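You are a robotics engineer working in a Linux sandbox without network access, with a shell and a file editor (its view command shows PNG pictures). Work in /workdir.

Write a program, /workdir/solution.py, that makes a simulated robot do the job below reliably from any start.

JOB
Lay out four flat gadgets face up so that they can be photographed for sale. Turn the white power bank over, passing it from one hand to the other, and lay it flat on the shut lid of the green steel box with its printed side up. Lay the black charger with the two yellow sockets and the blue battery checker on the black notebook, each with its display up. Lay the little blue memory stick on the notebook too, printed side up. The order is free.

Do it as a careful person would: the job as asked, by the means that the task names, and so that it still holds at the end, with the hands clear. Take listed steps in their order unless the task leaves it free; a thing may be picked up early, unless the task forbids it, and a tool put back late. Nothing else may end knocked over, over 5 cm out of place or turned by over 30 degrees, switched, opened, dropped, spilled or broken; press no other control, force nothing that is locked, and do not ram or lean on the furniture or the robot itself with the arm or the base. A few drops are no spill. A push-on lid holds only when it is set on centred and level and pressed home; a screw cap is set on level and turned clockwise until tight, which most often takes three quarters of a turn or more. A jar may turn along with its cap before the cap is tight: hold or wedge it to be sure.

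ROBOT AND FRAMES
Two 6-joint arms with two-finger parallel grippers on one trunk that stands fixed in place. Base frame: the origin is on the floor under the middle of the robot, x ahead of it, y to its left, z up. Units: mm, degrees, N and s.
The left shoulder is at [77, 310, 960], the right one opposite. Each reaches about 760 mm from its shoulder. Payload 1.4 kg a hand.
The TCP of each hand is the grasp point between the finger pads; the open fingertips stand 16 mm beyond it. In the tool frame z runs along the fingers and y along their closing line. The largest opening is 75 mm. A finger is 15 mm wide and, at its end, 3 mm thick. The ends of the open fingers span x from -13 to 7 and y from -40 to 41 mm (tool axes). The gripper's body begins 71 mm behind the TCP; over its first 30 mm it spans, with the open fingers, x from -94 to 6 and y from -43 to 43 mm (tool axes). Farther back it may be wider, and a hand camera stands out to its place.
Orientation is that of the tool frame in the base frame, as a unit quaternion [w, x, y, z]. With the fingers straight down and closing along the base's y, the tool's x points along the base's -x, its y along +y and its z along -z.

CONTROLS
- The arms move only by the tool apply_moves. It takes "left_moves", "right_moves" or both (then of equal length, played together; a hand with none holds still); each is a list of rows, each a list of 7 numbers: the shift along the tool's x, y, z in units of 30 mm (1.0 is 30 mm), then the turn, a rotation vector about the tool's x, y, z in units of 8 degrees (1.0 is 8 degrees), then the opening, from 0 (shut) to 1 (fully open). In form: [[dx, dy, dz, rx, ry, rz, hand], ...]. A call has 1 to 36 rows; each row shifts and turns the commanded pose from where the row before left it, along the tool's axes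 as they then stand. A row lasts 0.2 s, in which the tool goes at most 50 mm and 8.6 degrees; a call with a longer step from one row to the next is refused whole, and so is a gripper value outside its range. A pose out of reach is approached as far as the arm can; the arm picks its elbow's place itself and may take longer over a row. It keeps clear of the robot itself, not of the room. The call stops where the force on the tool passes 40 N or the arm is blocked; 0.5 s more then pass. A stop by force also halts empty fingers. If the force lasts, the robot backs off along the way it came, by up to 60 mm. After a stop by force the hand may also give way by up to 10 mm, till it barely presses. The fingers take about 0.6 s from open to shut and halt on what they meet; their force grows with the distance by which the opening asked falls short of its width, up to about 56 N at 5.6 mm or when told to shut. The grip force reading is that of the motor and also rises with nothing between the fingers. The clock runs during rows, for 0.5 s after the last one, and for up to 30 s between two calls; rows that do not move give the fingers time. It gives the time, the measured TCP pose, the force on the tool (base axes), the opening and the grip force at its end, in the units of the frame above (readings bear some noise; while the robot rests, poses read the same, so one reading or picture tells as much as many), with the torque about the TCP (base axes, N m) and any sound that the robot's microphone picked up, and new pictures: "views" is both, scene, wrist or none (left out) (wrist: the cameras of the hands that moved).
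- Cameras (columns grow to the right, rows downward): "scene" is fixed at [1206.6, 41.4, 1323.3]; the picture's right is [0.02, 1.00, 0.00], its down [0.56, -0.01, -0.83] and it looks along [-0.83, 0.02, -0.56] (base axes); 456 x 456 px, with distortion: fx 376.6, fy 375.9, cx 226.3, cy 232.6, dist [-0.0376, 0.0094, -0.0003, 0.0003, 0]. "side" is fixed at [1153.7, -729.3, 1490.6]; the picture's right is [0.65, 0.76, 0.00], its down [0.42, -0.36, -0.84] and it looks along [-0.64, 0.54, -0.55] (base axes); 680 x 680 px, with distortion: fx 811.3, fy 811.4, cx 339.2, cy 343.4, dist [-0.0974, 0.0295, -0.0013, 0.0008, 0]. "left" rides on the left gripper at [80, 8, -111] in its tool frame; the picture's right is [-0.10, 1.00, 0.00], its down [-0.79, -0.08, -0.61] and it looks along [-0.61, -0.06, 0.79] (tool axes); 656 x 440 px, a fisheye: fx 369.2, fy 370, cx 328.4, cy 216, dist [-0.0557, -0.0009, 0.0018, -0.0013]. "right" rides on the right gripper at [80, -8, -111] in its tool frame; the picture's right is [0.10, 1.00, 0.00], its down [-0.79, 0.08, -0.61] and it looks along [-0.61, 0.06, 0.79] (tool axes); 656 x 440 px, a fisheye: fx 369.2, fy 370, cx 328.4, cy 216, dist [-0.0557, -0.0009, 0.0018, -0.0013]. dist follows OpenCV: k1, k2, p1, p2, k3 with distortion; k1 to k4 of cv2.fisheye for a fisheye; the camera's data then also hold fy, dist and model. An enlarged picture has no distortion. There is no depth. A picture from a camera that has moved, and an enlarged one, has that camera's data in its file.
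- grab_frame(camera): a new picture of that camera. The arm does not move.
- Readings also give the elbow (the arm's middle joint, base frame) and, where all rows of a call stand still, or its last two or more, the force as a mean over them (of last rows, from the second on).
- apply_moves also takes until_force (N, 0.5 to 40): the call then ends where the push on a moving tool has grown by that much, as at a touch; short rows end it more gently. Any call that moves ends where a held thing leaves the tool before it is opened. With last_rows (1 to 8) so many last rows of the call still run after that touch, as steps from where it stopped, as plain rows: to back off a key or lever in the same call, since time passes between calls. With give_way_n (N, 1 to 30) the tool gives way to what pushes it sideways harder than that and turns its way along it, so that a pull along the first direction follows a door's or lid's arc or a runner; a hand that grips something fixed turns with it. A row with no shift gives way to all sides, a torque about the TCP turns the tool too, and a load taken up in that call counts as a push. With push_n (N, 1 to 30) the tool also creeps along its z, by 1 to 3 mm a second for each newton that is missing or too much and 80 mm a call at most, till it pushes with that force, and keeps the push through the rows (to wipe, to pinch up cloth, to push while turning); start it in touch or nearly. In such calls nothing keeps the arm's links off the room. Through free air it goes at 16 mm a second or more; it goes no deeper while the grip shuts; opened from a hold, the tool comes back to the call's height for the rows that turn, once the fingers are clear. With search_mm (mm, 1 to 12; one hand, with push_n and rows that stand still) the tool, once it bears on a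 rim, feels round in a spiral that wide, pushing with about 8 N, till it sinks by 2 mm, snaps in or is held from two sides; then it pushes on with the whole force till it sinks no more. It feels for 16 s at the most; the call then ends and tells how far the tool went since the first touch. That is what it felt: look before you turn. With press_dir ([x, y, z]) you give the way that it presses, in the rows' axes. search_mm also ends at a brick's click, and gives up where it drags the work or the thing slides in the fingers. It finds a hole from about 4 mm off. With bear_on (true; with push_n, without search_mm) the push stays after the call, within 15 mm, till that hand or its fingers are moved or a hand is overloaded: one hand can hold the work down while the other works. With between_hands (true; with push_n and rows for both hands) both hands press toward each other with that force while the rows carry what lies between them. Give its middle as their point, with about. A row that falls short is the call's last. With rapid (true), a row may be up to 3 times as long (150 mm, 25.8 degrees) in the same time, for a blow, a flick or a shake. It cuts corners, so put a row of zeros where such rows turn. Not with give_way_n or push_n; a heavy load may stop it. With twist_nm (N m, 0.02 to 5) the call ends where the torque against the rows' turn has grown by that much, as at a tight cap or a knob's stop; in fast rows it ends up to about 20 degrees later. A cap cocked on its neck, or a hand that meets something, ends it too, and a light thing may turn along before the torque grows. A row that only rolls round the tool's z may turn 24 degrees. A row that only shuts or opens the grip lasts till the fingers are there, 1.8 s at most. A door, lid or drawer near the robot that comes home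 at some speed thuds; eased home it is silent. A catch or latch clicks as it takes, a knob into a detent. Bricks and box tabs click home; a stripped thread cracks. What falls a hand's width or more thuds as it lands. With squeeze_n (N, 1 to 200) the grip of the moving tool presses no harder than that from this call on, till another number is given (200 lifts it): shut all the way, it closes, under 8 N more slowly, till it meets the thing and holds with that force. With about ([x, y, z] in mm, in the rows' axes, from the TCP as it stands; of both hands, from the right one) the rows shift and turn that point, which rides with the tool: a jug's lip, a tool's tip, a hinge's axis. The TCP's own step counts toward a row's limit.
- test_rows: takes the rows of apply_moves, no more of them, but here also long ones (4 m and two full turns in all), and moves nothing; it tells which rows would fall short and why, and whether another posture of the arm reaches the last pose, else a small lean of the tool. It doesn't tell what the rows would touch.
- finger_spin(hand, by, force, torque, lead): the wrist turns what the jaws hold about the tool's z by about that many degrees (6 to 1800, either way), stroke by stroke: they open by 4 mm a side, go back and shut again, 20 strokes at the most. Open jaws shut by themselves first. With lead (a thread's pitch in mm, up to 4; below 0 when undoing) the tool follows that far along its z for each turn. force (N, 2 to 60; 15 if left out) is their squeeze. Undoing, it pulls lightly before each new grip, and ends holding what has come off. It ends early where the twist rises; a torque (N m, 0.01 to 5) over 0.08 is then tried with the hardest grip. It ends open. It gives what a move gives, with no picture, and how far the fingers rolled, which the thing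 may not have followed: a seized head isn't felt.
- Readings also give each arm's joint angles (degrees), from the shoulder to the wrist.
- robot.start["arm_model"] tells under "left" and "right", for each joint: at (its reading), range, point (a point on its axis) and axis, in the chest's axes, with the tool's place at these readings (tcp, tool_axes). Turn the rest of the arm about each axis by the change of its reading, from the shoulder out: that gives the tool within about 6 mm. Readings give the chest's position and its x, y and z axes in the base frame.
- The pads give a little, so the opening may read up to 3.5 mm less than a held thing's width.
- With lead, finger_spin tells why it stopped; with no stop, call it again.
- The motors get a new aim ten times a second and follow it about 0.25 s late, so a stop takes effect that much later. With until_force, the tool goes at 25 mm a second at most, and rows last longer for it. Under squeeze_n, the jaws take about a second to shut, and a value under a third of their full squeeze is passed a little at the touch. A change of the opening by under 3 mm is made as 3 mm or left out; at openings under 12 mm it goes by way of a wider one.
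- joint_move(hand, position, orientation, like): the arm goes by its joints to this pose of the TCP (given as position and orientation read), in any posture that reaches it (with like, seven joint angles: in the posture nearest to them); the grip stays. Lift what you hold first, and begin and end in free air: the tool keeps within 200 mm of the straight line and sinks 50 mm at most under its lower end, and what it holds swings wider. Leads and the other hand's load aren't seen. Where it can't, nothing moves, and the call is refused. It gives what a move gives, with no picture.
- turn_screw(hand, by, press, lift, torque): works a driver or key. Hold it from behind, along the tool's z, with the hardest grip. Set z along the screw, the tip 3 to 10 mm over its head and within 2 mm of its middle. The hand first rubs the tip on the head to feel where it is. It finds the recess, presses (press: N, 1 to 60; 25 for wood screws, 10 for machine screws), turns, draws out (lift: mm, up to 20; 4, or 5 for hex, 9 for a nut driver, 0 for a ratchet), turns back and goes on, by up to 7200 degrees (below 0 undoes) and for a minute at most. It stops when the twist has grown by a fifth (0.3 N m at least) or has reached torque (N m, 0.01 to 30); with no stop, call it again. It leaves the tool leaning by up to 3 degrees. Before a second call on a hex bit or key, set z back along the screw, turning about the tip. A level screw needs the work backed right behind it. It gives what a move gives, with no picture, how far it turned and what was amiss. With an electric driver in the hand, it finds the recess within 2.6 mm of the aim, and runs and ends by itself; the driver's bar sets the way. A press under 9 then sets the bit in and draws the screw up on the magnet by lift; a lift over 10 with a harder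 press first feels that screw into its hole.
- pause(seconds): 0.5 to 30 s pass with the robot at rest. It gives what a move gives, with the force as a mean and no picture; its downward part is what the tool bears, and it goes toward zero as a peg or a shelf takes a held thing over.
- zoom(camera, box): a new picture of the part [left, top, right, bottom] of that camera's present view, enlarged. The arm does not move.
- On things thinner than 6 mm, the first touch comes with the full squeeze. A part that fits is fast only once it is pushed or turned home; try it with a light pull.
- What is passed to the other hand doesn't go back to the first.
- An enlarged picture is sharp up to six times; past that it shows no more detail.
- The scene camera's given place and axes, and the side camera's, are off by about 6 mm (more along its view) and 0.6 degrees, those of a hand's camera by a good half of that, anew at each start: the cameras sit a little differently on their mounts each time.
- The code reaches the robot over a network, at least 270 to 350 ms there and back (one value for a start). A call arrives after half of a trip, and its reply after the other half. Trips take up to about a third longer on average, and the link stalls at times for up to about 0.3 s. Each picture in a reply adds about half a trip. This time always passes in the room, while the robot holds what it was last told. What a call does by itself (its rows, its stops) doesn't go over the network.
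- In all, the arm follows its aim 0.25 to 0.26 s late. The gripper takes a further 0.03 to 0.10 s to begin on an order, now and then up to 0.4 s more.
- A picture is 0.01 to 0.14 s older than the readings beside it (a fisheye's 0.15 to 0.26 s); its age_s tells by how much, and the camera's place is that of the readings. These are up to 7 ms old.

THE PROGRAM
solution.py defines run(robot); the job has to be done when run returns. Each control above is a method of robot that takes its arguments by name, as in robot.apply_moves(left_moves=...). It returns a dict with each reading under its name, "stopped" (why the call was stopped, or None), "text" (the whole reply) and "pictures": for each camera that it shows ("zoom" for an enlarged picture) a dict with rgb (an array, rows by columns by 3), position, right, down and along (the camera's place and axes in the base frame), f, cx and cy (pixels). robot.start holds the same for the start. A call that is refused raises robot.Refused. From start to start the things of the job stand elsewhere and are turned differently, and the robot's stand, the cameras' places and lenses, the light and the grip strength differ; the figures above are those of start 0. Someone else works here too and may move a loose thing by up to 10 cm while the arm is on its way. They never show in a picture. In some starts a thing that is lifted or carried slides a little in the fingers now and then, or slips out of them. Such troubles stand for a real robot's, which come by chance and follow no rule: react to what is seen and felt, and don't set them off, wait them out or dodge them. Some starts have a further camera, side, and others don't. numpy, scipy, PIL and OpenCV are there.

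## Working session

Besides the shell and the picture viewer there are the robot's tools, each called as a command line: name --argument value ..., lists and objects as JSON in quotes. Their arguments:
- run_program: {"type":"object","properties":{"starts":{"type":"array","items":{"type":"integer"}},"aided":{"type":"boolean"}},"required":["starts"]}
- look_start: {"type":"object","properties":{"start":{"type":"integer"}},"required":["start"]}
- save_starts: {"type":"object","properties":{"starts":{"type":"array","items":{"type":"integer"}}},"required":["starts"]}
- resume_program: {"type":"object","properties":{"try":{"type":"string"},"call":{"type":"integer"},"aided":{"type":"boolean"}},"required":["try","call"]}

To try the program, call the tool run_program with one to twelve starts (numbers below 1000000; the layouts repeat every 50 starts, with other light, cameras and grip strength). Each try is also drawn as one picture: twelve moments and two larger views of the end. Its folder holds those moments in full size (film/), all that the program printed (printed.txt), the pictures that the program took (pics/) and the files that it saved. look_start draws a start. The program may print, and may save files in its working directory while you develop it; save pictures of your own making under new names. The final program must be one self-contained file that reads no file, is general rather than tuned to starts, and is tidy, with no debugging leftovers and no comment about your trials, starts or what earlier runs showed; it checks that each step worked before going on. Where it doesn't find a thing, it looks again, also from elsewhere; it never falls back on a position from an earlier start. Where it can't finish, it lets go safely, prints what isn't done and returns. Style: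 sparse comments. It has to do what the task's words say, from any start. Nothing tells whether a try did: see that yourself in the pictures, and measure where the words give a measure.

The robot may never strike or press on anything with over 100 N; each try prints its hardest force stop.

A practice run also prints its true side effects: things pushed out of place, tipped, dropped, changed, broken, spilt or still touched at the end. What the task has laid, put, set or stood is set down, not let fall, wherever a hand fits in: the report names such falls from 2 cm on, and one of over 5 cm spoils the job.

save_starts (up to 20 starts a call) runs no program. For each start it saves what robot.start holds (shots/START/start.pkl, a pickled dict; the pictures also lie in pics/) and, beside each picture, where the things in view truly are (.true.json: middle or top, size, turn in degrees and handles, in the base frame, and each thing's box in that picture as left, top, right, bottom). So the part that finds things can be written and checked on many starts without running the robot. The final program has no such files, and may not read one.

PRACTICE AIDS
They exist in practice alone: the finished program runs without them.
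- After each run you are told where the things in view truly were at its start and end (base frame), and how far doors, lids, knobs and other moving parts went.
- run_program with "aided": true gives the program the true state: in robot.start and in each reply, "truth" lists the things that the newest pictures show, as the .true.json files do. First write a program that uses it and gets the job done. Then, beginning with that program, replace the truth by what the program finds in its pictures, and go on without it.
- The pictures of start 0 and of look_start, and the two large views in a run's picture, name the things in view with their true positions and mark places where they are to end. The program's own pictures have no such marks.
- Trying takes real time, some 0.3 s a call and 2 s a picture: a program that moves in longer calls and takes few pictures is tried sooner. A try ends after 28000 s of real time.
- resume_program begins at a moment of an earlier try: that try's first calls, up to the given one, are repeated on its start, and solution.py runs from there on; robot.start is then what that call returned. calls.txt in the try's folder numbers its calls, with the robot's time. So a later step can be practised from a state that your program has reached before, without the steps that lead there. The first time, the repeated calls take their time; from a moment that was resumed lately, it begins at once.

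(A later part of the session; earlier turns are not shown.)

```bash
cd /workdir; cat src/d_world.py
```

```text
# ---------------------------------------------------------------- the room and plans in it

SHELF = [(np.eye(4), np.array([-20, -450, 798]), np.array([174, 450, 864])),
         (np.eye(4), np.array([-70, -75, 0]), np.array([75, 75, 800]))]
BOX_FITTINGS = [(np.array([-86, -94, 28]), np.array([-38, -70, 38])), (np.array([-13, -103, 0]), np.array([13, -55, 53]))]
FINGER_BALLS = np.array([[-4, 1.5, 14, 2], [5, 1.5, 13, 2], [4, 3, 0, 3], [-10, 3, 2, 3], [-22, 2, -2, 3],
                         [3, 5, -15, 5], [-30, 3, -15, 4], [-15, 6, -20, 7], [2, 7, -31, 7], [-42, 3, -31, 4],
                         [-20, 9, -40, 10], [2, 13, -52, 11], [-30, 14, -58, 13], [-62, 9, -58, 10], [-85, 5, -66, 8]])
BODY_BALLS = np.r_[grid((-83, -44, -5), (-32, 0, 32), (-84,), (13,)),
                   [[80, 0, -111, 28], [45, 0, -118, 16], [15, 0, -120, 16], [-44, 0, -125, 38], [-44, 0, -166, 48]]]
TILTS = (-20, -10, 0, 10, 20, 27, 34, 40, 45)
# For each thing: opening to come down with, height of the fingertips over its underside, offsets along it.
GRIPS = {CHARGER: (75, 7, (-33, -15, 0, 15, 33)), CHECKER: (66, 2.5, (-26, -13, 0, 13, 26)),
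         STICK: (34, 1, (-14, 0, 14)), BANK: (75, 1.5, (-40, -21, 0, 21, 40))}
RELAY_COST, NO_ROOM = 4.0, 100.0


def hand_balls(width):
    return np.concatenate([(FINGER_BALLS + [0, width / 2, 0, 0]) * [1, side, 1, 1] for side in (-1, 1)] + [BODY_BALLS])


def hand_hulls(tool, width):
    """Corner points of the gripper's body, and of each finger."""
    body = (BODY_BALLS[:, None, :3] + BODY_BALLS[:, 3:, None] * grid(*[(-0.8, 0.8)] * 3)).reshape(-1, 3)
    return [place(tool, points) for points in (body, *(finger_points(FINGER_HULL, width, side) for side in (-1, 1)))]


def body_balls(kind, T=np.eye(4)):
    low, high = bounds_of(kind)
    points = grid(np.linspace(low[0], high[0], 11), np.linspace(low[1], high[1], 6), (low[2],))
    return np.c_[place(T, points), np.zeros(len(points))]


def tip_drop(tilt):
    t = np.radians(tilt)
    return 16 * np.cos(t) + 5 * np.abs(np.sin(t))


def grasp_on(kind, along, tilt, azimuth=0):
    """The tool in a thing's axes: across its width, with the pads so far along it."""
    height, tips = kind.size[2], GRIPS[kind][1]
    ahead = along - 3 - np.sin(np.radians(tilt)) * (15 - (height - tips) / 2)
    return flat(0, 0, 0, azimuth) @ tool_frame(stack(ahead, 0, tips + tip_drop(tilt) - height / 2), 0, tilt)


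def grasps_of(kind):
    along, tilt, azimuth = grid(GRIPS[kind][2], TILTS, (0, 180)).T
    return grasp_on(kind, along, tilt, azimuth), (np.abs(tilt) / 32) ** 3 + (along / 22) ** 2


def release_width(kind):
    return min(75, np.ptp(bounds_of(kind), axis=0)[1] + 8)


def over(tool):
    """Where the hand's camera has a good view of what lies under the tool."""
    return shifted(tool, (38 + 50 * (1 + tool[..., 2, 2:3])) * UP - 22 * tool[..., :3, 2])


def shortfall(value, wanted, scale, least):
    """A cost that sets in below the wanted value and grows without bound toward the least."""
    left = np.clip((value - least) / (wanted - least), 1e-3, 1)
    return np.where(value < least, np.inf, (np.maximum(wanted - value, 0) / scale) ** 2 / np.sqrt(left))


def reach_cost(arm, tools):
    return shortfall(np.minimum(arm.room(tools), arm.room(shifted(tools, 30 * UP))), 9, 4.5, 1)


class World:
    """Where the things lie, and what else stands on the table."""

    def __init__(self):
        self.poses, self.clutter, self.edge = {}, [], WORK_LOW[0]
        self.shunned = []   # poses of a hand at which a step has failed

    def top_of(self, kind):
        return self.poses[kind][2, 3] + kind.size[2] / 2

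    def solids(self, skip=()):
        for kind, T in self.poses.items():
            if kind not in skip:
                yield (T, *bounds_of(kind))
                if kind is BOX:
                    yield from ((T, *fitting) for fitting in BOX_FITTINGS)

    def silhouettes(self, margin, skip=()):
        return [place(T, grid(*zip(low - margin, high + margin))) for T, low, high in self.solids(skip)]

    def inset(self, kind, T, support):
        """How far inside the support's edges a thing lies; below 0 it overhangs."""
        points = np.abs(corners_of(kind, inv(self.poses[support]) @ T)[..., :2])
        return (np.array(support.size[:2]) / 2 - points).min((-1, -2))

    def lies_on(self, kind, support, inset=0.0):
        if kind not in self.poses or support not in self.poses:
            return False
        T = self.poses[kind]
        return abs(T[2, 3] - kind.size[2] / 2 - self.top_of(support)) < 5 and self.inset(kind, T, support) >= inset

    def under(self, kind, T):
        """The notebook or the box, if a thing at T has its middle over it."""
        return [s for s in SUPPORTS if s in self.poses and kind not in SUPPORTS
                and np.all(np.abs((inv(self.poses[s]) @ T)[..., :2, 3]) < np.array(s.size[:2]) / 2)]

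    def find_edge(self, view):
        rows = ((view.tones["mat"] > 0.4) * view.seen).sum(1) / (view.seen.sum(1) + 100)
        self.edge = view.low[0] + np.argmax(np.cumsum(0.5 * np.percentile(rows, 70) - rows)[:350]) + 4

    def map_clutter(self, view):
        """Whatever hides the mat and is no known thing may stand up to 45 mm high."""
        mat = view.tones["mat"] > 0.4
        known, seen = view.shadow(self.silhouettes(7)), cv2.erode(view.seen, disc(16))
        X, Y = np.meshgrid(*(np.arange(a, b, 3.0) for a, b in zip(WORK_LOW, WORK_HIGH)), indexing="ij")
        pixels = view.pixels(stack(X, Y, TABLE))
        blocked = (X > self.edge + 8) & (sample(known, pixels) == 0) & (sample(seen, pixels) > 0.5)
        self.clutter = []
        for height in (2, 20, 42):
            blocked &= sample(mat.astype(np.uint8), view.pixels(stack(X, Y, TABLE + 0.9 * height))) == 0
            solid = cv2.morphologyEx(blocked.astype(np.uint8), cv2.MORPH_OPEN, disc(2))
            gaps = cv2.distanceTransform(1 - solid, cv2.DIST_L2, 5) - cv2.distanceTransform(solid, cv2.DIST_L2, 5)
            self.clutter.append((TABLE + height + 3, 500 - 3 * np.minimum(gaps, 100)))

    def clearances(self, frames, balls, skip=()):
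        """Least gaps from balls that ride on the frames to known solids and to clutter."""
        points, radii = place(frames, balls[:, :3]).astype(np.float32), balls[:, 3]
        known = np.where(radii > 12, points[..., 2] - TABLE, 500)
        for T, low, high in [*self.solids(skip), *SHELF]:
            beyond = np.abs((points - T[:3, 3]) @ T[:3, :3] - (low + high) / 2) - (high - low) / 2
            known = np.minimum(known, np.linalg.norm(np.maximum(beyond, 0), axis=-1) + np.minimum(beyond.max(-1), 0))
        loose = np.full(known.shape, 500.0)
        for top, nearness in self.clutter:
            aside, above = 500 - sample(nearness, ((points[..., :2] - WORK_LOW) / 3)[..., ::-1]), points[..., 2] - top
            loose = np.minimum(loose, np.hypot(np.maximum(aside, 0), np.maximum(above, 0))
                               + np.minimum(np.maximum(aside, above), 0))
        return (known - radii).min(-1), (loose - radii).min(-1)

    def crowding(self, frames, balls, skip=()):
        known, loose = self.clearances(frames, balls, skip)
        return shortfall(known, 12, 5.5, 1.5) + shortfall(loose, 8, 8, -14)

    def shun_cost(self, tools):
        return sum(4 * np.exp(-(distance(tools, T) / 30) ** 2 - ((tools - T)[..., :3, :3] ** 2).sum((-1, -2)) / 0.15)
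                   for T in self.shunned)

    def visit_cost(self, arm, tools, width, skip):
        """Cost of bringing the open hand down to each of the poses."""
        cost = reach_cost(arm, tools) + np.where(arm.room(over(tools)) < 0, np.inf, 0) + self.shun_cost(tools)
        good = np.isfinite(cost)
        if good.any():
            balls = hand_balls(width)
            cost[good] += np.maximum(self.crowding(tools[good], balls, skip), self.crowding(over(tools[good]), balls, skip))
        return cost

    def pick_cost(self, arm, kind, T, grasps, ignore=()):
        return self.visit_cost(arm, T @ grasps, GRIPS[kind][0], (kind, *self.under(kind, T), *ignore))

    def spot_cost(self, kind, poses, gap=9):
        """Cost of a thing lying at each of the poses on the table, at least a gap from the others."""
        inside = corners_of(kind, poses)[..., 0].min(-1) - self.edge
        balls = body_balls(kind) + [0, 0, 1, 0]
        known, loose = self.clearances(poses, balls, (kind,))
        return shortfall(inside, 15, 10, 0) + shortfall(np.minimum(known, loose), gap + 13, 10, gap)


@dataclass
class Carry:
    cost: float
    kind: Kind
    arm: "Arm"
    grasp: np.ndarray
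    target: np.ndarray
    support: Kind = None


def slots_of(world, kind):
    """Poses square to the notebook, in its axes, and the cost of their nearness to its edges."""
    x, y, yaw = grid(spread(96, 6), spread(66, 6), (0, 90, 180, 270)).T
    local = flat(x, y, (NOTEBOOK.size[2] + kind.size[2]) / 2, yaw)
    cost = shortfall(world.inset(kind, world.poses[NOTEBOOK] @ local, NOTEBOOK), 17, 8, -1)
    return local[np.isfinite(cost)], cost[np.isfinite(cost)]


def spacing_cost(earlier, first, later, second):
    """Cost of each pair of slots, by the room that the later thing and the fingers beside it are left."""
    a, b = corners_of(earlier, first)[:, None, :, :2], corners_of(later, second)[None, :, :, :2]
    gaps = np.maximum(a.min(2) - b.max(2), b.min(2) - a.max(2))
    sideways = np.abs(second[:, :2, 1]) > 0.5
    finger = 10 + (earlier.size[2] - GRIPS[later][1]) / 4.5
    return shortfall((gaps - np.where(sideways, finger, 7)).max(-1), 10, 7, -5).astype(np.float32)


def plan_gadget(world, arms, remaining):
    """The next carry toward the best layout of the remaining gadgets, or None."""
    notebook, options = world.poses[NOTEBOOK], {}
    laid = [k for k in GADGETS if k in world.poses and k not in remaining]
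    for kind in remaining:
        slots, cost = slots_of(world, kind)
        for other in laid:
            cost = cost + spacing_cost(other, (inv(notebook) @ world.poses[other])[None], kind, slots)[0]
        slots, cost = slots[np.isfinite(cost)], cost[np.isfinite(cost)]
        if len(slots) == 0:
            continue
        grasps, own = grasps_of(kind)
        placing = np.array([reach_cost(arm, (notebook @ slots)[:, None] @ grasps) + own + cost[:, None] for arm in arms])
        hoped = np.array([world.pick_cost(arm, kind, world.poses[kind], grasps, remaining) for arm in arms])
        total = (placing + np.minimum(hoped, RELAY_COST + 1)[:, None]).min((0, 2))
        keep = np.argsort(total)[:600]
        options[kind] = slots[keep], placing[:, keep], total[keep].astype(np.float32)
    plans = []
    for kind, (slots, placing, _) in options.items():
        others = sorted((k for k in options if k is not kind), key=lambda k: k.size[2])
        after = [options[k][2] + spacing_cost(kind, slots, k, options[k][0]) for k in others]
        if len(others) == 2:
            pairs = spacing_cost(others[0], options[others[0]][0], others[1], options[others[1]][0])
            rest = np.array([(pairs[np.isfinite(a)] + b + a[np.isfinite(a), None]).min(initial=NO_ROOM) for a, b in zip(*after)])
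        else:
            rest = after[0].min(1, initial=NO_ROOM) if others else np.zeros(len(slots))
        plans += carries_to(world, arms, kind, notebook @ slots, placing + rest[:, None])
    return min(plans, key=lambda plan: plan.cost, default=None)


def carries_to(world, arms, kind, targets, placing):
    """Carries to targets on the notebook, straight or by way of the table; placing is by arm, target and grasp."""
    grasps, _ = grasps_of(kind)
    picking = np.array([world.pick_cost(arm, kind, world.poses[kind], grasps) for arm in arms])
    plans, skip = [], (kind, NOTEBOOK)
    for straight in (True, False):
        total = placing + (picking[:, None] if straight else RELAY_COST)
        order = np.argsort(total, axis=None)[:600]
        hands, slots, grips = np.unravel_index(order, total.shape)
        tools, gaps = targets[slots] @ grasps[grips], world.clearances(targets[slots], body_balls(kind), skip)[0]
        cost = total.ravel()[order] + shortfall(gaps, 4, 4, 1) + world.shun_cost(tools) \
            + world.crowding(tools, hand_balls(release_width(kind)), skip)
        i = cost.argmin()
        if np.isfinite(cost[i]) and not (plans and plans[0].cost < cost[i] + 0.5):
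            plan = Carry(cost[i], kind, arms[hands[i]], grasps[grips[i]], targets[slots[i]], NOTEBOOK)
            plans.append(plan if straight else plan_relay(world, arms, plan, picking))
    return [plan for plan in plans if plan]


def free_spots(world, arm, kind, grasp, *near):
    """The best spots on the table for a thing that the arm holds or is to take by the grasp, and their costs."""
    x, y, azimuth = grid(np.arange(270, 560, 15), np.arange(-420, 160, 15), spread(80, 20)).T
    spots = flat(x, y, TABLE + kind.size[2] / 2, azimuth - yaw_of(grasp) + 180)
    spots = spots[np.isfinite(reach_cost(arm, spots @ grasp))]
    cost = world.spot_cost(kind, spots) + sum(distance(spots, T) for T in near) / 400
    spots, cost = spots[np.isfinite(cost)], cost[np.isfinite(cost)]
    cost += 2 * world.visit_cost(arm, spots @ grasp, GRIPS[kind][0], (kind,))
    keep = np.argsort(cost)[:min(60, np.isfinite(cost).sum())]
    return spots[keep], cost[keep]


def plan_relay(world, arms, final, picking):
    """A carry to a free spot on the table from where the final carry can start."""
    kind = final.kind
    if not np.isfinite(picking).any():
        return None
    spots, cost = free_spots(world, final.arm, kind, final.grasp, world.poses[kind], final.target)
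    grasps, own = grasps_of(kind)
    total = np.array([world.visit_cost(arm, spots[:, None] @ grasps, GRIPS[kind][0], (kind,)) + own + pick + cost[:, None]
                      for arm, pick in zip(arms, picking)])
    if not np.isfinite(total).any():
        return None
    hand, spot, grip = np.unravel_index(total.argmin(), total.shape)
    return Carry(final.cost + total.min(), kind, arms[hand], grasps[grip], spots[spot])


def plan_slide(world, arms, kind, pick_cost):
    """Arm, pose of two fingertips on a thing's top, and the shift to where pick_cost is lower; or None."""
    T, steps = world.poses[kind], spread(150, 10)
    shifts, parts = grid(steps, steps, (0,)), np.linspace(0, 1, 9)[:, None, None]
    lengths, picks = np.linalg.norm(shifts, axis=1), pick_cost(shifted(T, shifts))
    gaps = np.minimum(*world.clearances(shifted(T, parts * shifts), body_balls(kind) + [0, 0, 1, 0], (kind,)))
    cost = picks + blur(np.minimum(picks, 12).reshape(len(steps), -1), 0.8).ravel() + lengths / 50 \
        + world.spot_cost(kind, shifted(T, shifts), 1) + shortfall((gaps[1:] - np.minimum(gaps[0], 5) + 1).min(0), 2, 2, -3)
    cost[(lengths < 12) | (picks > 0.7 * picks[lengths.argmin()])] = np.inf
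    keep = np.argsort(cost)[:30]
    azimuth, tilt = grid(spread(105, 15), (-10, 0, 10, 20, 27, 34, 40)).T
    ahead = 15 * np.sin(np.radians(tilt))[:, None] * about(2, azimuth)[:, :, 0]
    presses = tool_frame(T[:3, 3] - ahead + UP * (kind.size[2] / 2 + tip_drop(tilt))[:, None], azimuth, tilt)
    tools = shifted(presses, parts[::4, ..., None] * shifts[keep, None])
    total = np.array([world.visit_cost(arm, tools, press_width(kind), (kind,)).max(0) for arm in arms])
    total += cost[keep, None] + (np.abs(tilt) / 32) ** 3
    if not np.isfinite(total).any():
        return None
    hand, shift, press = np.unravel_index(total.argmin(), total.shape)
    return arms[hand], presses[press], shifts[keep[shift]]


def press_width(kind):
    return 0.5 * kind.size[1]


TURNED = frame(about(0, 180))


def plan_pass(world, kind, giver, giving, taker, taking):
    """Pose of a thing, low over the table, where both hands can hold it: on edge between them, or level under them."""
    lie = about(0, -90) if giving[2, 2] > 0 else about(2, 90)
    x, y, z, yaw, pitch, roll = grid(np.arange(320, 521, 40), np.arange(-140, 61, 40), np.arange(770, 1001, 20),
                                     spread(15, 15), spread(30, 15), spread(10, 10)).T
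    poses = frame(about(2, yaw) @ about(1, pitch) @ about(0, roll) @ lie, stack(x, y, z))
    cost = (z - TABLE) / 40 + np.abs(x - world.edge - 110) / 60 + (yaw / 30) ** 2 + (pitch / 30) ** 2 + (roll / 20) ** 2
    for (arm, grasp), back in itertools.product(((giver, giving), (taker, taking)), (0, 80)):
        cost += shortfall(arm.room(poses @ grasp @ frame(p=-back * UP)), 14, 5, 4)
    keep = np.argsort(cost)[:1500]
    poses, cost = poses[keep], cost[keep]
    cost += shortfall(np.minimum(*world.clearances(poses, body_balls(kind), (kind,))), 35, 10, 15)
    for grasp, back in itertools.product((giving, taking), (0, 80)):
        tools = poses @ grasp @ frame(p=-back * UP)
        cost += shortfall(np.minimum(*world.clearances(tools, hand_balls(75), (kind,))), 35, 10, 15)
    return poses[cost.argmin()] if np.isfinite(cost.min()) else None


def plan_look(world, arms, spot):
    """An arm, and a pose from which its camera has a spot on the table in view."""
    height, tilt = grid((220, 170), (-20, -10, 0, 10, 20, 30, 40)).T
    eye = place(tool_frame(stack(0, 0, height), 0, tilt), camera_mount("left")[None, :3, 3])[:, 0]
    back = eye[:, 0] + eye[:, 2] * np.tan(np.radians(tilt + 18))   # the spot shows clear of the fingers
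    options = []
    for arm in arms:
        azimuth = np.degrees(np.arctan2(*(spot - arm_root(arm.hand)[:2])[::-1]))
        tools = tool_frame(np.r_[spot, TABLE] + stack(-back, 0, height) @ about(2, azimuth).T, azimuth, tilt)
        cost = reach_cost(arm, tools) + world.crowding(tools, hand_balls(75)) + (tilt / 30) ** 2 - height / 100
        cost += np.linalg.norm(spot - arm_root(arm.hand)[:2]) / 500
        options.append((cost.min(), arm, tools[cost.argmin()]))
    cost, arm, tool = min(options, key=lambda option: option[0])
    return (arm, tool) if np.isfinite(cost) else None
```

```bash
cd /workdir; cat src/e_arm.py
```

```text
# ---------------------------------------------------------------- arms

FRICTION = np.array([0.18, 0.15, 0.08, 0.23, 0.29, 0.24])   # degrees, with the arm drawn in
FRICTION_GROWTH = 1.25                                      # degrees more for each metre of lever
FLEX = np.array([0, 2.0, 0, 3.5, 0, 0])                     # unread degrees for each metre of lever
STIFFNESS = np.array([1.4, 1.4, 1.4, 0.2, 0.22, 0.22])      # N m a degree
# An arm's errors: of its six joints, of the tool's turn, and of its place among the things.
ERROR_MEAN = np.r_[0, -0.95, 0.5, -0.95, np.zeros(8)]
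ERROR_SPREAD = np.array([1, 0.4, 0.4, 2.2, 1.8, 1.8, 0.5, 0.6, 0.5, 12, 8, 1.5])
OPEN = 75.0
PRESS = 5.5  # N on a thing that is drawn along the table
SAG = 10.0   # degrees by which a load may have tipped in the fingers


class Setback(Exception):
    """A step that didn't work; the job looks again and goes on from what it sees."""


@dataclass
class Load:
    kind: Kind
    grasp: np.ndarray   # the tool in the thing's axes


class Link:
    """The robot, with its latest readings."""

    def __init__(self, robot):
        self.robot, self.reply = robot, robot.start

    def play(self, **moves):
        try:
            self.reply = self.robot.apply_moves(**moves)
        except self.robot.Refused as refusal:
            return str(refusal)
        return self.reply["stopped"]

    def grab(self, camera):
        return self.robot.grab_frame(camera=camera)["pictures"][camera]

    def zoom(self, boxes):
        return stitch([self.robot.zoom(camera="scene", box=box)["pictures"]["zoom"] for box in boxes])


class Arm:
    """Moves a hand to true poses: it learns the joints' errors from its camera and allows for friction and sag."""

    def __init__(self, link, hand):
        self.link, self.hand = link, hand
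        self.command, self.grip = read_pose(link.reply, hand), 1.0
        self.drag, self.bias = np.zeros(6), np.zeros(6)
        self.errors, self.spread, self.looks = ERROR_MEAN, np.diag(ERROR_SPREAD), []
        self.anchor, self.residue = np.eye(4), np.zeros(6)
        self.shots, self.mount = [], camera_mount(hand)
        self.load, self.force = None, np.zeros(3)   # what the hand is to exert on its load, or with its fingertips
        x, y, _ = link.reply["pictures"]["scene"]["position"]
        swing = 70 * SIDE[hand] if x < 550 and y * SIDE[hand] > 0 else 0   # out of the scene camera's way
        self.rest = tool_frame(arm_root(hand) + about(2, swing) @ [165, 0, 15], swing, 8)

    @property
    def width(self):
        return self.link.reply[self.hand + "_grip_width"]

    @property
    def joints(self):
        return joints_of(self.hand, read_pose(self.link.reply, self.hand))

    @property
    def pose(self):
        return self.true_pose(self.joints)

    def modelled(self, q, errors):
        joints, tool, offset = np.split(errors, [6, 9], -1)
        return shifted(tool_of(self.hand, q + joints + FLEX * levers(q)) @ frame(turn(tool)), offset)

    def modelled_joints(self, T):
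        joints, tool, offset = np.split(self.errors, [6, 9])
        q = joints_of(self.hand, shifted(T, -offset) @ frame(turn(-tool))) - joints
        return q - FLEX * levers(q)

    def doubt(self, q):
        """How far the tool may be shifted and turned from where the model has it."""
        return np.linalg.norm(twist(self.modelled(q, self.errors), self.modelled(q, self.errors + self.spread)), axis=0)

    def room(self, T):
        return joint_room(self.modelled_joints(T))

    def local(self, T):
        """What the last look added to the model, fading with the distance from it."""
        return self.residue * np.exp(-(distance(T, self.anchor) / 120) ** 2)[..., None]

    def true_pose(self, q):
        T = self.modelled(q, self.errors)
        return twisted(T, self.local(T))

    def joints_for(self, T):
        return self.modelled_joints(twisted(T, -self.local(T)))

    def learn(self, q, tool, registered):
        """Takes in a seen pose of the tool; its x and y count only where a known thing gave them."""
        self.looks.append((q, tool, np.array([registered / 1.5] * 2 + [1] + [5] * 3)))
        joints, tools, weights = map(np.array, zip(*self.looks))

        def misfit(errors):
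            seen = twist(self.modelled(joints, errors), tools) * weights
            return np.r_[seen.ravel(), (errors - ERROR_MEAN) / ERROR_SPREAD]

        fit = least_squares(misfit, self.errors, loss="soft_l1", f_scale=2, max_nfev=20)
        self.errors, self.spread = fit.x, np.linalg.cholesky(np.linalg.inv(fit.jac.T @ fit.jac)).T
        self.anchor = self.modelled(q, self.errors)
        self.residue = twist(self.anchor, tool) * (weights[-1] > 0)

    def snapshot(self):
        """A picture with the hand masked out, the joints that it was taken at, and its camera's likely pose."""
        picture = self.link.grab(self.hand)
        if self.load is None and self.width > OPEN - 2 and len(self.shots) < 5:
            self.shots.append((picture, self.width))
            mount, self.mount = self.mount, fit_mount(self.hand, self.shots)
            self.looks = [(q, tool @ mount @ inv(self.mount), weights) for q, tool, weights in self.looks]
        q = joints_of(self.hand, camera_of(picture) @ inv(camera_mount(self.hand)))
        held = self.load and corners_of(self.load.kind, inv(self.load.grasp), 3)
        return mask_hand(picture, self.mount, self.width, held), q, self.true_pose(q) @ self.mount

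    def look(self):
        """A picture, its joints, its camera's pose, and whether the mat gave that pose its turn and height."""
        picture, q, camera = self.snapshot()
        level = level_camera(picture, camera)
        if level is None or np.any(np.abs(twist(camera, level)) > 3 * self.doubt(q) + [1, 1, 5, 1, 1, 1]):
            return picture, q, camera, False
        return picture, q, level, True

    def calibrate(self):
        picture, q, camera, levelled = self.look()
        if levelled:
            self.learn(q, camera @ inv(self.mount), False)
        return picture, camera

    def aim_for(self, q):
        """The joints' aims that bring them to q, against their friction and with the wanted force."""
        point = inv(self.load.grasp) if self.load else frame(p=15 * UP)
        places = (tool_of(self.hand, q + np.eye(7, 6)) @ point)[:, :3, 3]
        torques = np.degrees(places[:6] - places[6]) @ self.force / 1000
        return q + self.drag * (FRICTION + FRICTION_GROWTH * np.abs(levers(q))) + torques / STIFFNESS

    def send(self, rows):
        for i in range(0, len(rows), 36):
            stopped = self.link.play(**{self.hand + "_moves": rows[i:i + 36]})
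            if stopped:
                self.command, self.bias = read_pose(self.link.reply, self.hand), np.zeros(6)
                raise Setback(f"the {self.hand} arm was stopped: {stopped}")
            if "out of reach" in self.link.reply["text"]:
                self.reckon_command()

    def reckon_command(self):
        """A row that falls short leaves the command about where the arm has got to."""
        self.command = tool_of(self.hand, self.aim_for(self.joints))

    def follow(self, path, speed):
        """Plays a densely sampled path of poses, easing in and out, at up to speed mm a row."""
        steps = np.linalg.norm(twist(path[:-1], path[1:]).reshape(-1, 2, 3), axis=2)
        length = np.r_[0, np.cumsum((steps / [speed, min(6.5, speed / 3)]).max(1) + 1e-6)]
        pace = np.minimum(1, np.arange(1, np.ceil(length[-1]) + 3) / 3)
        marks = np.r_[0, np.cumsum(np.minimum(pace, pace[::-1]))]
        q = stack(*(np.interp(marks / marks[-1] * length[-1], length, joint) for joint in self.joints_for(path).T))
        aims, offset = [], joints_of(self.hand, self.command) - self.aim_for(q[0])
        for before, now, share in zip(q, q[1:], np.linspace(1, 0, len(q))[1:]):
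            self.drag = np.clip(self.drag + (now - before) / 0.15, -1, 1)
            aims.append(self.aim_for(now) + share * offset)
        poses = np.concatenate([self.command[None], tool_of(self.hand, np.array(aims))])
        self.command = poses[-1]
        self.send(rows_between(poses, self.grip))

    def line(self, T, speed=12, start=None):
        start = self.pose if start is None else twisted(start, self.bias)
        self.follow(between(start, twisted(T, self.bias), np.linspace(0, 1, 12)), speed)

    def error(self, T):
        """What is missing to T, in its axes."""
        return (twist(self.pose, T).reshape(2, 3) @ T[:3, :3]).ravel()

    def trim(self, T, tolerance, tries=4):
        """Small steps until the tool is at T, or something holds it up."""
        limit = np.array([4, 4, 4, 1, 1, 1])
        for _ in range(tries):
            if np.all(np.abs(self.error(T)) < tolerance):
                break
            missing = twist(self.pose, T)
            self.bias = np.clip(self.bias + np.clip(0.6 * missing, -limit, limit), -3 * limit, 3 * limit)
            self.line(T)
            if self.load and self.pose[2, 3] - T[2, 3] > max(7, -missing[2] - 2):
                break

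    def go(self, T, tolerance, speed=12, tries=4):
        self.line(T, speed)
        self.trim(T, tolerance, tries)

    def set_width(self, width):
        self.grip = float(np.clip(width / OPEN, 0, 1))
        self.send([[0, 0, 0, 0, 0, 0, self.grip]] * 3)

    def take(self, kind, grasp):
        self.load, self.force = Load(kind, grasp), kind.weight * UP

    def release(self, width):
        self.load, self.force = None, np.zeros(3)
        self.set_width(width)

    def holds(self, kind):
        return kind.size[1] - 5 < self.width < np.ptp(bounds_of(kind), axis=0)[1] + 3.5

    def check_load(self):
        if not self.holds(self.load.kind):
            raise Setback(f"the {self.load.kind.name} slipped out")

    def watch_load(self, picture):
        """Corrects the grasp from a picture of the load; gives how far that has slid."""
        load, old = self.load, self.load.grasp
        load.grasp = fit_grasp(mask_hand(picture, self.mount, self.width), self.mount, load.kind, old)
        return distance(old, load.grasp)

    def raised(self, T, height):
        """T lifted toward a height, as far as the arm reaches."""
        poses = shifted(T, np.linspace(0, max(0, height - T[2, 3]), 20)[:, None] * UP)
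        room = self.room(poses)
        return poses[np.cumprod(room >= min(1, room[0])).sum() - 1]

    def travel(self, world, T, width=None):
        """Goes to T over whatever lies between, no higher than needed."""
        balls, skip = hand_balls(OPEN), ()
        if self.load:
            sagging = [body_balls(self.load.kind, about_tool @ inv(self.load.grasp))
                       for about_tool in frame(about(1, np.array([-SAG, SAG])))]
            balls, skip = np.concatenate([balls, *sagging]), (self.load.kind,)
        start, s, best = self.pose, np.linspace(0, 1, 30)[:, None], None
        for height, straight in itertools.product(np.arange(740, 1041, 12), (True, False)):
            a, b = self.raised(start, height), self.raised(T, height)
            across = self.true_pose(self.joints_for(a) * (1 - s) + self.joints_for(b) * s)
            if straight:
                across[:, :3, 3] = a[:3, 3] * (1 - s) + b[:3, 3] * s
            path = np.concatenate([between(start, a, s[::6, 0]), across, between(b, T, s[::6, 0]), T[None]])
            q = self.joints_for(path)
            room = joint_room(q)
            if room.min() < min(1, room[0], room[-1]) - 1 or np.abs(np.diff(q, axis=0)).max() > 25:
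                continue
            gaps = np.minimum(*world.clearances(across, balls, skip))
            spare = (gaps - np.minimum(18, np.minimum(gaps[0] + 150 * s[:, 0], gaps[-1] + 150 * s[::-1, 0]))).min()
            spare = min(spare, gaps.min() - 8)
            if best is None or spare > best[0] + 1:
                best = spare, path
            if spare > -0.5:
                break
        if best is None or best[0] < -12:
            raise Setback(f"the {self.hand} hand has no clear way")
        self.bias, self.grip = np.zeros(6), self.grip if width is None else width / OPEN
        self.follow(best[1], 22 if self.load else 36)
        if distance(self.pose, T) > 14:
            self.reckon_command()

    def descend(self, T, up=UP):
        """Lowers the open hand to T; tells whether it got there."""
        self.line(T, 5)
        short = twist(T, self.pose)[:3] @ up
        if short > 1.2:
            self.line(shifted(T, -min(short, 6) * up), 4, T)
        return twist(T, self.pose)[:3] @ up < 4

    def touch_down(self, T, lag):
        """Lowers the tool to T and on until it is held up by so many millimetres; gives the aim that it is left at."""
        aim, start, self.force = shifted(T, -lag * UP), None, np.zeros(3)
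        for _ in range(9):
            self.line(aim, 4, start)
            held = self.pose[2, 3] - aim[2, 3]
            if 0.7 * lag < held < lag + 7:
                return aim
            start, aim = aim, shifted(aim, (held - lag if held > lag else -np.clip(lag - held, 3, 8)) * UP)
        raise Setback("nothing was felt under the hand")

    def drag_to(self, T, weight):
        """Presses the fingertips on a thing and draws it along until the tool is at T."""
        try:
            for effort in (0, 1, 1.2, 1.5, 1.9):
                missing = twist(self.pose, T)[:3] * [1, 1, 0]
                if np.linalg.norm(missing) < 3.5:
                    break
                self.force = effort * (0.2 * PRESS + 0.55 * weight) * missing / np.linalg.norm(missing) - PRESS * UP
                self.line(T if effort else shifted(T, -missing), 6)
        finally:
            self.force = np.zeros(3)
        rest = frame(T[:3, :3], self.pose[:3, 3])
        self.line(rest, 6)
        return rest
```

```bash
cd /workdir; sed -n 1,330p src/f_job.py
```

```text
# ---------------------------------------------------------------- the job

GOALS = {CHARGER: NOTEBOOK, CHECKER: NOTEBOOK, STICK: NOTEBOOK, BANK: BOX}
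KINDS = (BOX, NOTEBOOK, BANK, CHECKER, CHARGER, STICK)
MIDDLE = frame(p=(430, -60, TABLE))
SEARCH_SPOTS = grid((440, 300, 580), (-110, 110, -330, 300))
MOST_TRIES, MOST_MISSES, MOST_STEPS = 12, 3, 44
# How far from the power bank's middle two hands hold it: from opposite faces, or both from the same one.
MIDDLE_GRIP, END_GRIP = 20.5, 47


class Job:
    def __init__(self, robot):
        self.link, self.world = Link(robot), World()
        self.left, self.right = self.arms = [Arm(self.link, hand) for hand in SIDE]
        self.scene, self.scene_camera = robot.start["pictures"]["scene"], None
        self.boxes = zoom_boxes(self.scene)
        self.face_up = {kind: kind is not BANK for kind in GOALS}
        self.fallen, self.passed = set(), False
        self.subject, self.aim, self.tries, self.misses = None, None, Counter(), Counter()

    # ---- looking

    def park(self):
        for arm in sorted(self.arms, key=lambda arm: arm.pose[2, 3]):
            if distance(arm.pose, arm.rest) > 30:
                arm.travel(self.world, arm.rest, None if arm.load else OPEN)

    def register(self, arm):
        """Ties a parked arm to the scene by the gadget that its camera sees best."""
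        picture, q, camera, levelled = arm.look()
        if levelled:
            view, shifts = View(picture, camera, WORK_LOW, WORK_HIGH, 1.0), [(0, np.zeros(3))]
            for kind in set(GADGETS) & set(self.world.poses):
                known = self.world.poses[kind]
                T, fit = settle(view, self.unhidden(view, kind), kind, known, 45, 0)
                shifts.append((fit - LEAST_FIT[kind], twist(T, known)[:3]))
            margin, shift = max(shifts, key=lambda item: item[0])
            arm.learn(q, shifted(camera, shift) @ inv(arm.mount), margin > 0)

    def scene_view(self):
        picture = self.link.zoom(self.boxes)
        if self.scene_camera is None:
            self.scene_camera = level_camera(picture, camera_of(self.scene))
        return self.without_hands(View(picture, self.scene_pose(), WORK_LOW - [60, 0], WORK_HIGH + [0, 140], 1.0))

    def scene_pose(self):
        return camera_of(self.scene) if self.scene_camera is None else self.scene_camera

    def scene_detail(self, T, radius, cell):
        """The scene camera's enlarged view of what lies round a pose."""
        spot, limit = place(inv(self.scene_pose()), T[None, :3, 3]), np.array(self.scene["rgb"].shape[1::-1])
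        size = int(min(2 * radius * self.scene["f"] / spot[0, 2], *limit))
        corner = np.clip(project(self.scene, spot)[0][0] - size / 2, 0, limit - size).astype(int)
        picture = self.link.zoom([[*corner.tolist(), *(corner + size).tolist()]])
        low, high = T[:2, 3] - 1.4 * radius, T[:2, 3] + 1.4 * radius
        return self.without_hands(View(picture, self.scene_pose(), low, high, cell, T[2, 3]))

    def without_hands(self, view):
        for arm in self.arms:
            load = [corners_of(arm.load.kind, arm.pose @ inv(arm.load.grasp), 8)] if arm.load else []
            view.seen *= 1 - view.shadow(hand_hulls(arm.pose, arm.width) + load)
        return view

    def unhidden(self, view, kind, under=()):
        """The part of a view where no other thing can stand in front of this one."""
        return view.seen * (1 - view.shadow(self.world.silhouettes(1.5, (kind, NOTEBOOK, *under))))

    def confirm(self, view, kind):
        """A thing's pose if it is still about where it was, else None."""
        T = self.world.poses[kind]
        T, fit = settle(view, self.unhidden(view, kind, self.world.under(kind, T)), kind, T, 9, 9)
        return T if fit > LEAST_FIT[kind] + (-0.1 if kind in SUPPORTS else 0.1) and kind not in self.fallen else None

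    def find(self, view, kind, hint):
        """Looks for a thing all over the view, on whatever it may lie."""
        world, found = self.world, []
        least = LEAST_FIT[kind] * (1 - 0.07 * self.misses[kind])
        for under in [[]] + [[s] for s in SUPPORTS if s in world.poses and kind not in SUPPORTS]:
            seen = self.unhidden(view, kind, under)
            for T, fit in candidates(view, seen, kind, world.top_of(*under) if under else TABLE):
                if kind in PRINTS and not under:
                    rim, out = outline(kind, T, view.eye, 4)
                    fit *= min(1.0, 0.3 + 1.2 * float(mean_at(view, seen, view.tones["mat"], rim + 9 * out, 0.6)))
                if kind is NOTEBOOK:
                    fit += 0.12 * face_match(view, seen, kind, T, 2.5)
                if hint is not None:
                    fit += 0.14 if distance(T, hint) < 15 else 0.07 * (distance(T, hint) < 130)
                if world.under(kind, T) == under and T[0, 3] > world.edge and fit > least:
                    found.append((fit + 0.1 * len(under), T))
        if found:
            T = max(found, key=lambda item: item[0])[1]
            world.poses[kind] = T @ flat(0, 0, 0, 180) if kind is BOX and T[0, 0] < 0 else T

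    def survey(self):
        """Finds everything anew, with the hands out of the way; what the scene camera misses, they look for."""
        self.park()
        view, world = self.scene_view(), self.world
        world.find_edge(view)
        hints, confirmed = world.poses, {kind: self.confirm(view, kind) for kind in world.poses}
        world.poses = {kind: T for kind, T in confirmed.items() if T is not None}
        for kind in KINDS:
            if kind not in world.poses:
                self.find(view, kind, hints.get(kind))
        world.map_clutter(view)
        for arm in self.arms:
            if len(arm.shots) < 3 and not arm.load:
                self.register(arm)
        missing = [kind for kind in KINDS if kind not in world.poses and self.misses[kind] < MOST_MISSES]
        if missing:
            self.search(missing, hints)
            world.map_clutter(view)
        for kind in PRINTS:
            if kind in world.poses:
                self.check_face(self.scene_detail(world.poses[kind], 95, 0.4), kind, world.poses[kind], LEAST_PRINT[kind])

    def check_face(self, view, kind, T, least):
        """Tells from its print which side of a thing is up; it takes more to overrule what is known."""
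        strength, in_view = print_strength(view, self.unhidden(view, kind, self.world.under(kind, T)), kind, T)
        doubt = 1 if kind in self.fallen else 0.4 if self.face_up[kind] else 2
        printed = strength > doubt * least
        if printed or in_view:
            self.face_up[kind] = printed

    def search(self, missing, hints):
        world = self.world
        for spot in [*(hints[kind][:2, 3] for kind in missing if kind in hints), *SEARCH_SPOTS]:
            plan = plan_look(world, self.arms, spot)
            if plan and not set(missing) <= set(world.poses):
                arm, tool = plan
                other = self.right if arm is self.left else self.left
                if distance(other.pose, other.rest) > 30:
                    self.park()
                arm.travel(world, tool, OPEN)
                view = View(*arm.calibrate(), spot - 230, spot + 230, 1.0)
                for kind in missing:
                    if kind not in world.poses:
                        self.find(view, kind, hints.get(kind))
        self.park()
        self.misses.update(kind for kind in missing if kind not in world.poses)

    def sight(self, arm, kind, close):
        """Measures a thing with a hand's camera; gives how far it lies from where it was thought."""
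        world, expected = self.world, self.world.poses[kind]
        picture, q, camera, levelled = arm.look()
        view = View(picture, camera, expected[:2, 3] - 170, expected[:2, 3] + 170, 0.5)
        slack = 11 + 1.5 * np.linalg.norm(arm.doubt(q)[:2])
        reach = slack if close else slack + 15
        seen = self.unhidden(view, kind, SUPPORTS)
        T, fit = settle(view, seen, kind, expected, reach, 7)
        if fit < 0.88 and any(better > max(fit + 0.12, LEAST_FIT[kind]) and distance(elsewhere, T) > 8 for elsewhere, better
                              in candidates(view, seen, kind, expected[2, 3] - kind.size[2] / 2, 2)):
            raise Setback(f"the {kind.name} was moved")
        # The hand's shadow blurs how far off a plain thing is; a face that glares leaves only the near end to go by.
        sideways = close and kind in PRINTS
        if kind not in PRINTS and fit < LEAST_FIT[kind]:
            end, score = best_of(around(expected, reach, 0.75, 0, 1), lambda P: end_match(view, kind, P, kind.tone))
            if score > max(fit, 0.6):
                T, fit, sideways = end, score, True
        near = distance(T, expected) < slack + 6 * sideways
        if fit < LEAST_FIT[kind] * (0.62 if near else 0.9):
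            raise Setback(f"the {kind.name} isn't where it was")
        if kind is BANK and not close:
            face_up = self.face_up[kind]
            self.check_face(view, kind, T, 0.55 * LEAST_PRINT[kind])
            if self.face_up[kind] != face_up:
                raise Setback(f"the {kind.name} lies the other way up")
        local = inv(expected) @ T
        swing = (yaw_of(local) + 90) % 180 - 90
        T = expected @ flat(0 if sideways and near else local[0, 3], local[1, 3], 0, swing)
        if levelled:
            unmoved = near and abs(swing) < 3.5
            arm.learn(q, shifted(camera, twist(T, expected)[:3] * unmoved) @ inv(arm.mount), unmoved)
            T = arm.true_pose(q) @ arm.mount @ inv(camera) @ T
        world.poses[kind] = flat(*T[:2, 3], expected[2, 3], yaw_of(T))
        return distance(T, expected)

    def follow_support(self, arm, support):
        """Checks from the scene camera that what the load is to lie on hasn't been moved; gives its motion."""
        world, old, kind = self.world, self.world.poses[support], arm.load.kind
        view = self.scene_detail(old, 190, 0.8)
        T, fit = settle(view, self.unhidden(view, support, (kind,)), support, old, 8, 4)
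        if fit < 0.55 or distance(T, old) > 6:
            view = self.scene_view()
            T, fit = settle(view, self.unhidden(view, support, (kind,)), support, old, 110, 30)
        if fit < 0.6 or distance(T, old) < 10:
            return np.eye(4)
        motion = T @ flat(0, 0, 0, 0 if (inv(old) @ T)[0, 0] > 0 else 180) @ inv(old)
        for other in [k for k in world.poses if world.lies_on(k, support, -20)] + [support]:
            world.poses[other] = motion @ world.poses[other]
        return motion

    def sight_held(self, arm, kind, T, doubt):
        """The pose of a thing in the other hand, near T, from this hand's camera above it, and how sure that is."""
        picture, _, camera = arm.snapshot()
        view, local = View(picture, inv(T) @ camera, (-125, -75), (125, 75), 0.5, kind.size[2] / 2), np.eye(4)
        if doubt > 4:
            x, y, z, yaw = grid(spread(33, 3), spread(16, 2), spread(10, 5), spread(4, 4)).T
            local, _ = best_of(flat(x, y, z, yaw), lambda P: rim_match(view, kind, P) - distance(P, local) / 1000)
        local, support = snap(view, view.seen, kind, local, "any", [doubt] * 3 + [doubt / 2] * 3, (4, 3, 2, 1.5))
        return T @ local, support

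    # ---- handling

    def approach(self, arm, kind, grasp, width, tolerance):
        """Brings the fingertips to just above a thing, by sight; gives the pose that they are to go down to."""
        world, tolerance = self.world, np.array(tolerance)
        self.aim = world.poses[kind] @ grasp
        arm.travel(world, over(self.aim), width)
        if self.sight(arm, kind, False) > 15 and not np.isfinite(
                world.visit_cost(arm, (world.poses[kind] @ grasp)[None], width, (kind, *world.under(kind, self.aim)))[0]):
            raise Setback(f"the {kind.name} was moved")
        rise = (max(0, kind.size[2] / 2 - grasp[2, 3] + 16) + 7) * UP
        for _ in range(4):
            arm.go(shifted(world.poses[kind] @ grasp, rise), tolerance)
            self.sight(arm, kind, True)
            miss = np.abs(arm.error(shifted(world.poses[kind] @ grasp, rise)) / tolerance).max()
            if miss < 1.3:
                break
        if miss > 3:
            raise Setback(f"the {arm.hand} hand doesn't settle over the {kind.name}")
        return world.poses[kind] @ grasp

    def pick(self, arm, kind, grasp):
        width = GRIPS[kind][0]
        tolerance = (3, min(2.5, (width - kind.size[1]) / 7), 3, 1.2, 1.2, 1.2)
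        for _ in range(2):
            target = self.approach(arm, kind, grasp, width, tolerance)
            if arm.descend(target):
                break
            arm.line(shifted(target, 35 * UP))
        else:
            raise Setback(f"the fingers don't get round the {kind.name}")
        arm.set_width(0)
        if not arm.holds(kind):
            arm.set_width(width)
            raise Setback(f"the grip on the {kind.name} missed")
        arm.take(kind, frame(grasp[:3, :3], (inv(self.world.poses[kind]) @ arm.pose)[:3, 3] * [1, 0, 1]))
        arm.line(shifted(arm.pose, 22 * UP), 6)
        arm.check_load()
        if arm.watch_load(arm.snapshot()[0]) > 7 and self.tries[kind] < MOST_TRIES / 2:
            self.let_go(arm, arm.touch_down(frame(target[:3, :3], (self.world.poses[kind] @ arm.load.grasp)[:3, 3]), 5))
            raise Setback(f"the {kind.name} slid in the fingers")

    def let_go(self, arm, aim):
        arm.release(release_width(arm.load.kind))
        arm.line(shifted(aim, 45 * UP), 9, aim)

    def lay(self, arm, target, support, insist=False):
        """Carries the load to the target pose, sets it down and draws the open hand away."""
        world, load, kind = self.world, arm.load, arm.load.kind
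        tallest = max([k.size[2] for k in GOALS if k is not kind and support and world.lies_on(k, support, -20)] + [18])
        hover, self.aim = (tallest + 10) * UP, target @ load.grasp
        for _ in range(3):
            arm.travel(world, shifted(self.aim, hover))
            arm.check_load()
            arm.watch_load(arm.calibrate()[0])
            if support:
                target = self.follow_support(arm, support) @ target
            if np.allclose(self.aim, target @ load.grasp):
                break
            self.aim = target @ load.grasp
            if not np.isfinite(reach_cost(arm, self.aim)):
                raise Setback(f"the place for the {kind.name} is out of reach")
        arm.trim(shifted(self.aim, hover), (6, 4, 6, 2, 2, 2), 1)
        arm.go(shifted(self.aim, 10 * UP), (3, 2, 3, 1.2, 1.2, 1.2), 8, 3)
        arm.check_load()
        aim = arm.touch_down(self.aim, 5)
        held_up = arm.pose[2, 3] - self.aim[2, 3]
        if held_up > 8 and not insist:
            arm.take(kind, shifted(load.grasp, held_up * UP))
            arm.line(shifted(aim, hover), 9, aim)
            raise Setback(f"the {kind.name} doesn't come down flat")
        world.poses[kind] = target
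        self.fallen.discard(kind)
        self.let_go(arm, aim)

    def set_aside(self, arm, insist=False):
        kind, grasp = arm.load.kind, arm.load.grasp
        spots, _ = free_spots(self.world, arm, kind, grasp, arm.pose, MIDDLE)
        if len(spots) == 0:
            raise Setback(f"there is no room for the {kind.name}")
        self.lay(arm, spots[0], None, insist)

    def slide(self, kind, arm, press, shift):
        """Draws a thing along the table with two fingertips on its top."""
        world = self.world
        target = self.approach(arm, kind, inv(world.poses[kind]) @ press, press_width(kind), (3, 3, 3, 1.5, 1.5, 1.5))
        arm.touch_down(target, 6)
        start = frame(target[:3, :3], arm.pose[:3, 3])
        rest = arm.drag_to(shifted(start, shift * (1 + 3 / np.linalg.norm(shift))), kind.weight)
        moved = twist(start, rest)[:3] * [1, 1, 0]
        world.poses[kind] = shifted(world.poses[kind], moved)
        arm.line(shifted(rest, 35 * UP), 9, rest)
        if np.linalg.norm(moved) < 8:
            raise Setback(f"the {kind.name} doesn't slide")

    def pass_over(self, kind):
        """The right hand holds the thing out, and the left takes it from its printed side."""
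        right, left, world = self.right, self.left, self.world
        giving = flat(0, 0, 0, 0 if right.load.grasp[0, 0] < 0 else 180) @ right.load.grasp
        if self.face_up[kind]:
            taking = grasp_on(kind, -1.5 * MIDDLE_GRIP, 36, 180)
        else:
            giving, taking = TURNED @ giving, grasp_on(kind, MIDDLE_GRIP, 25)
        meeting = plan_pass(world, kind, right, giving, left, taking)
        if meeting is None:
            raise Setback(f"there is no room to pass the {kind.name}")
        right.travel(world, meeting @ giving)
        right.trim(meeting @ giving, (5, 5, 5, 2, 2, 2), 2)
        right.check_load()
        T = right.pose @ inv(giving)
        left.travel(world, T @ taking @ frame(p=(25, 0, -95)), OPEN)
        T, _ = self.sight_held(left, kind, T, 6)
        T = self.take_over(kind, T, taking)
        right.release(OPEN)
        self.face_up[kind] = self.passed = True
        right.line(shifted(right.pose, -35 * np.sign(giving[2, 2]) * T[:3, 2] - 40 * right.pose[:3, 2]), 9)
        left.check_load()
        right.travel(world, right.rest)

    def take_over(self, kind, T, taking):
        """Shuts the left hand, by sight, on the thing that the right holds near T; gives its pose."""
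        right, left = self.right, self.left
        near, tolerance = shifted(taking, (kind.size[2] + 8) * UP), np.array([3, 1, 2.5, 1.2, 1.2, 1.2])
        for _ in range(3):
            left.bias = np.zeros(6)
            left.go(T @ shifted(near, 22 * UP), 2 * tolerance, tries=1)
```

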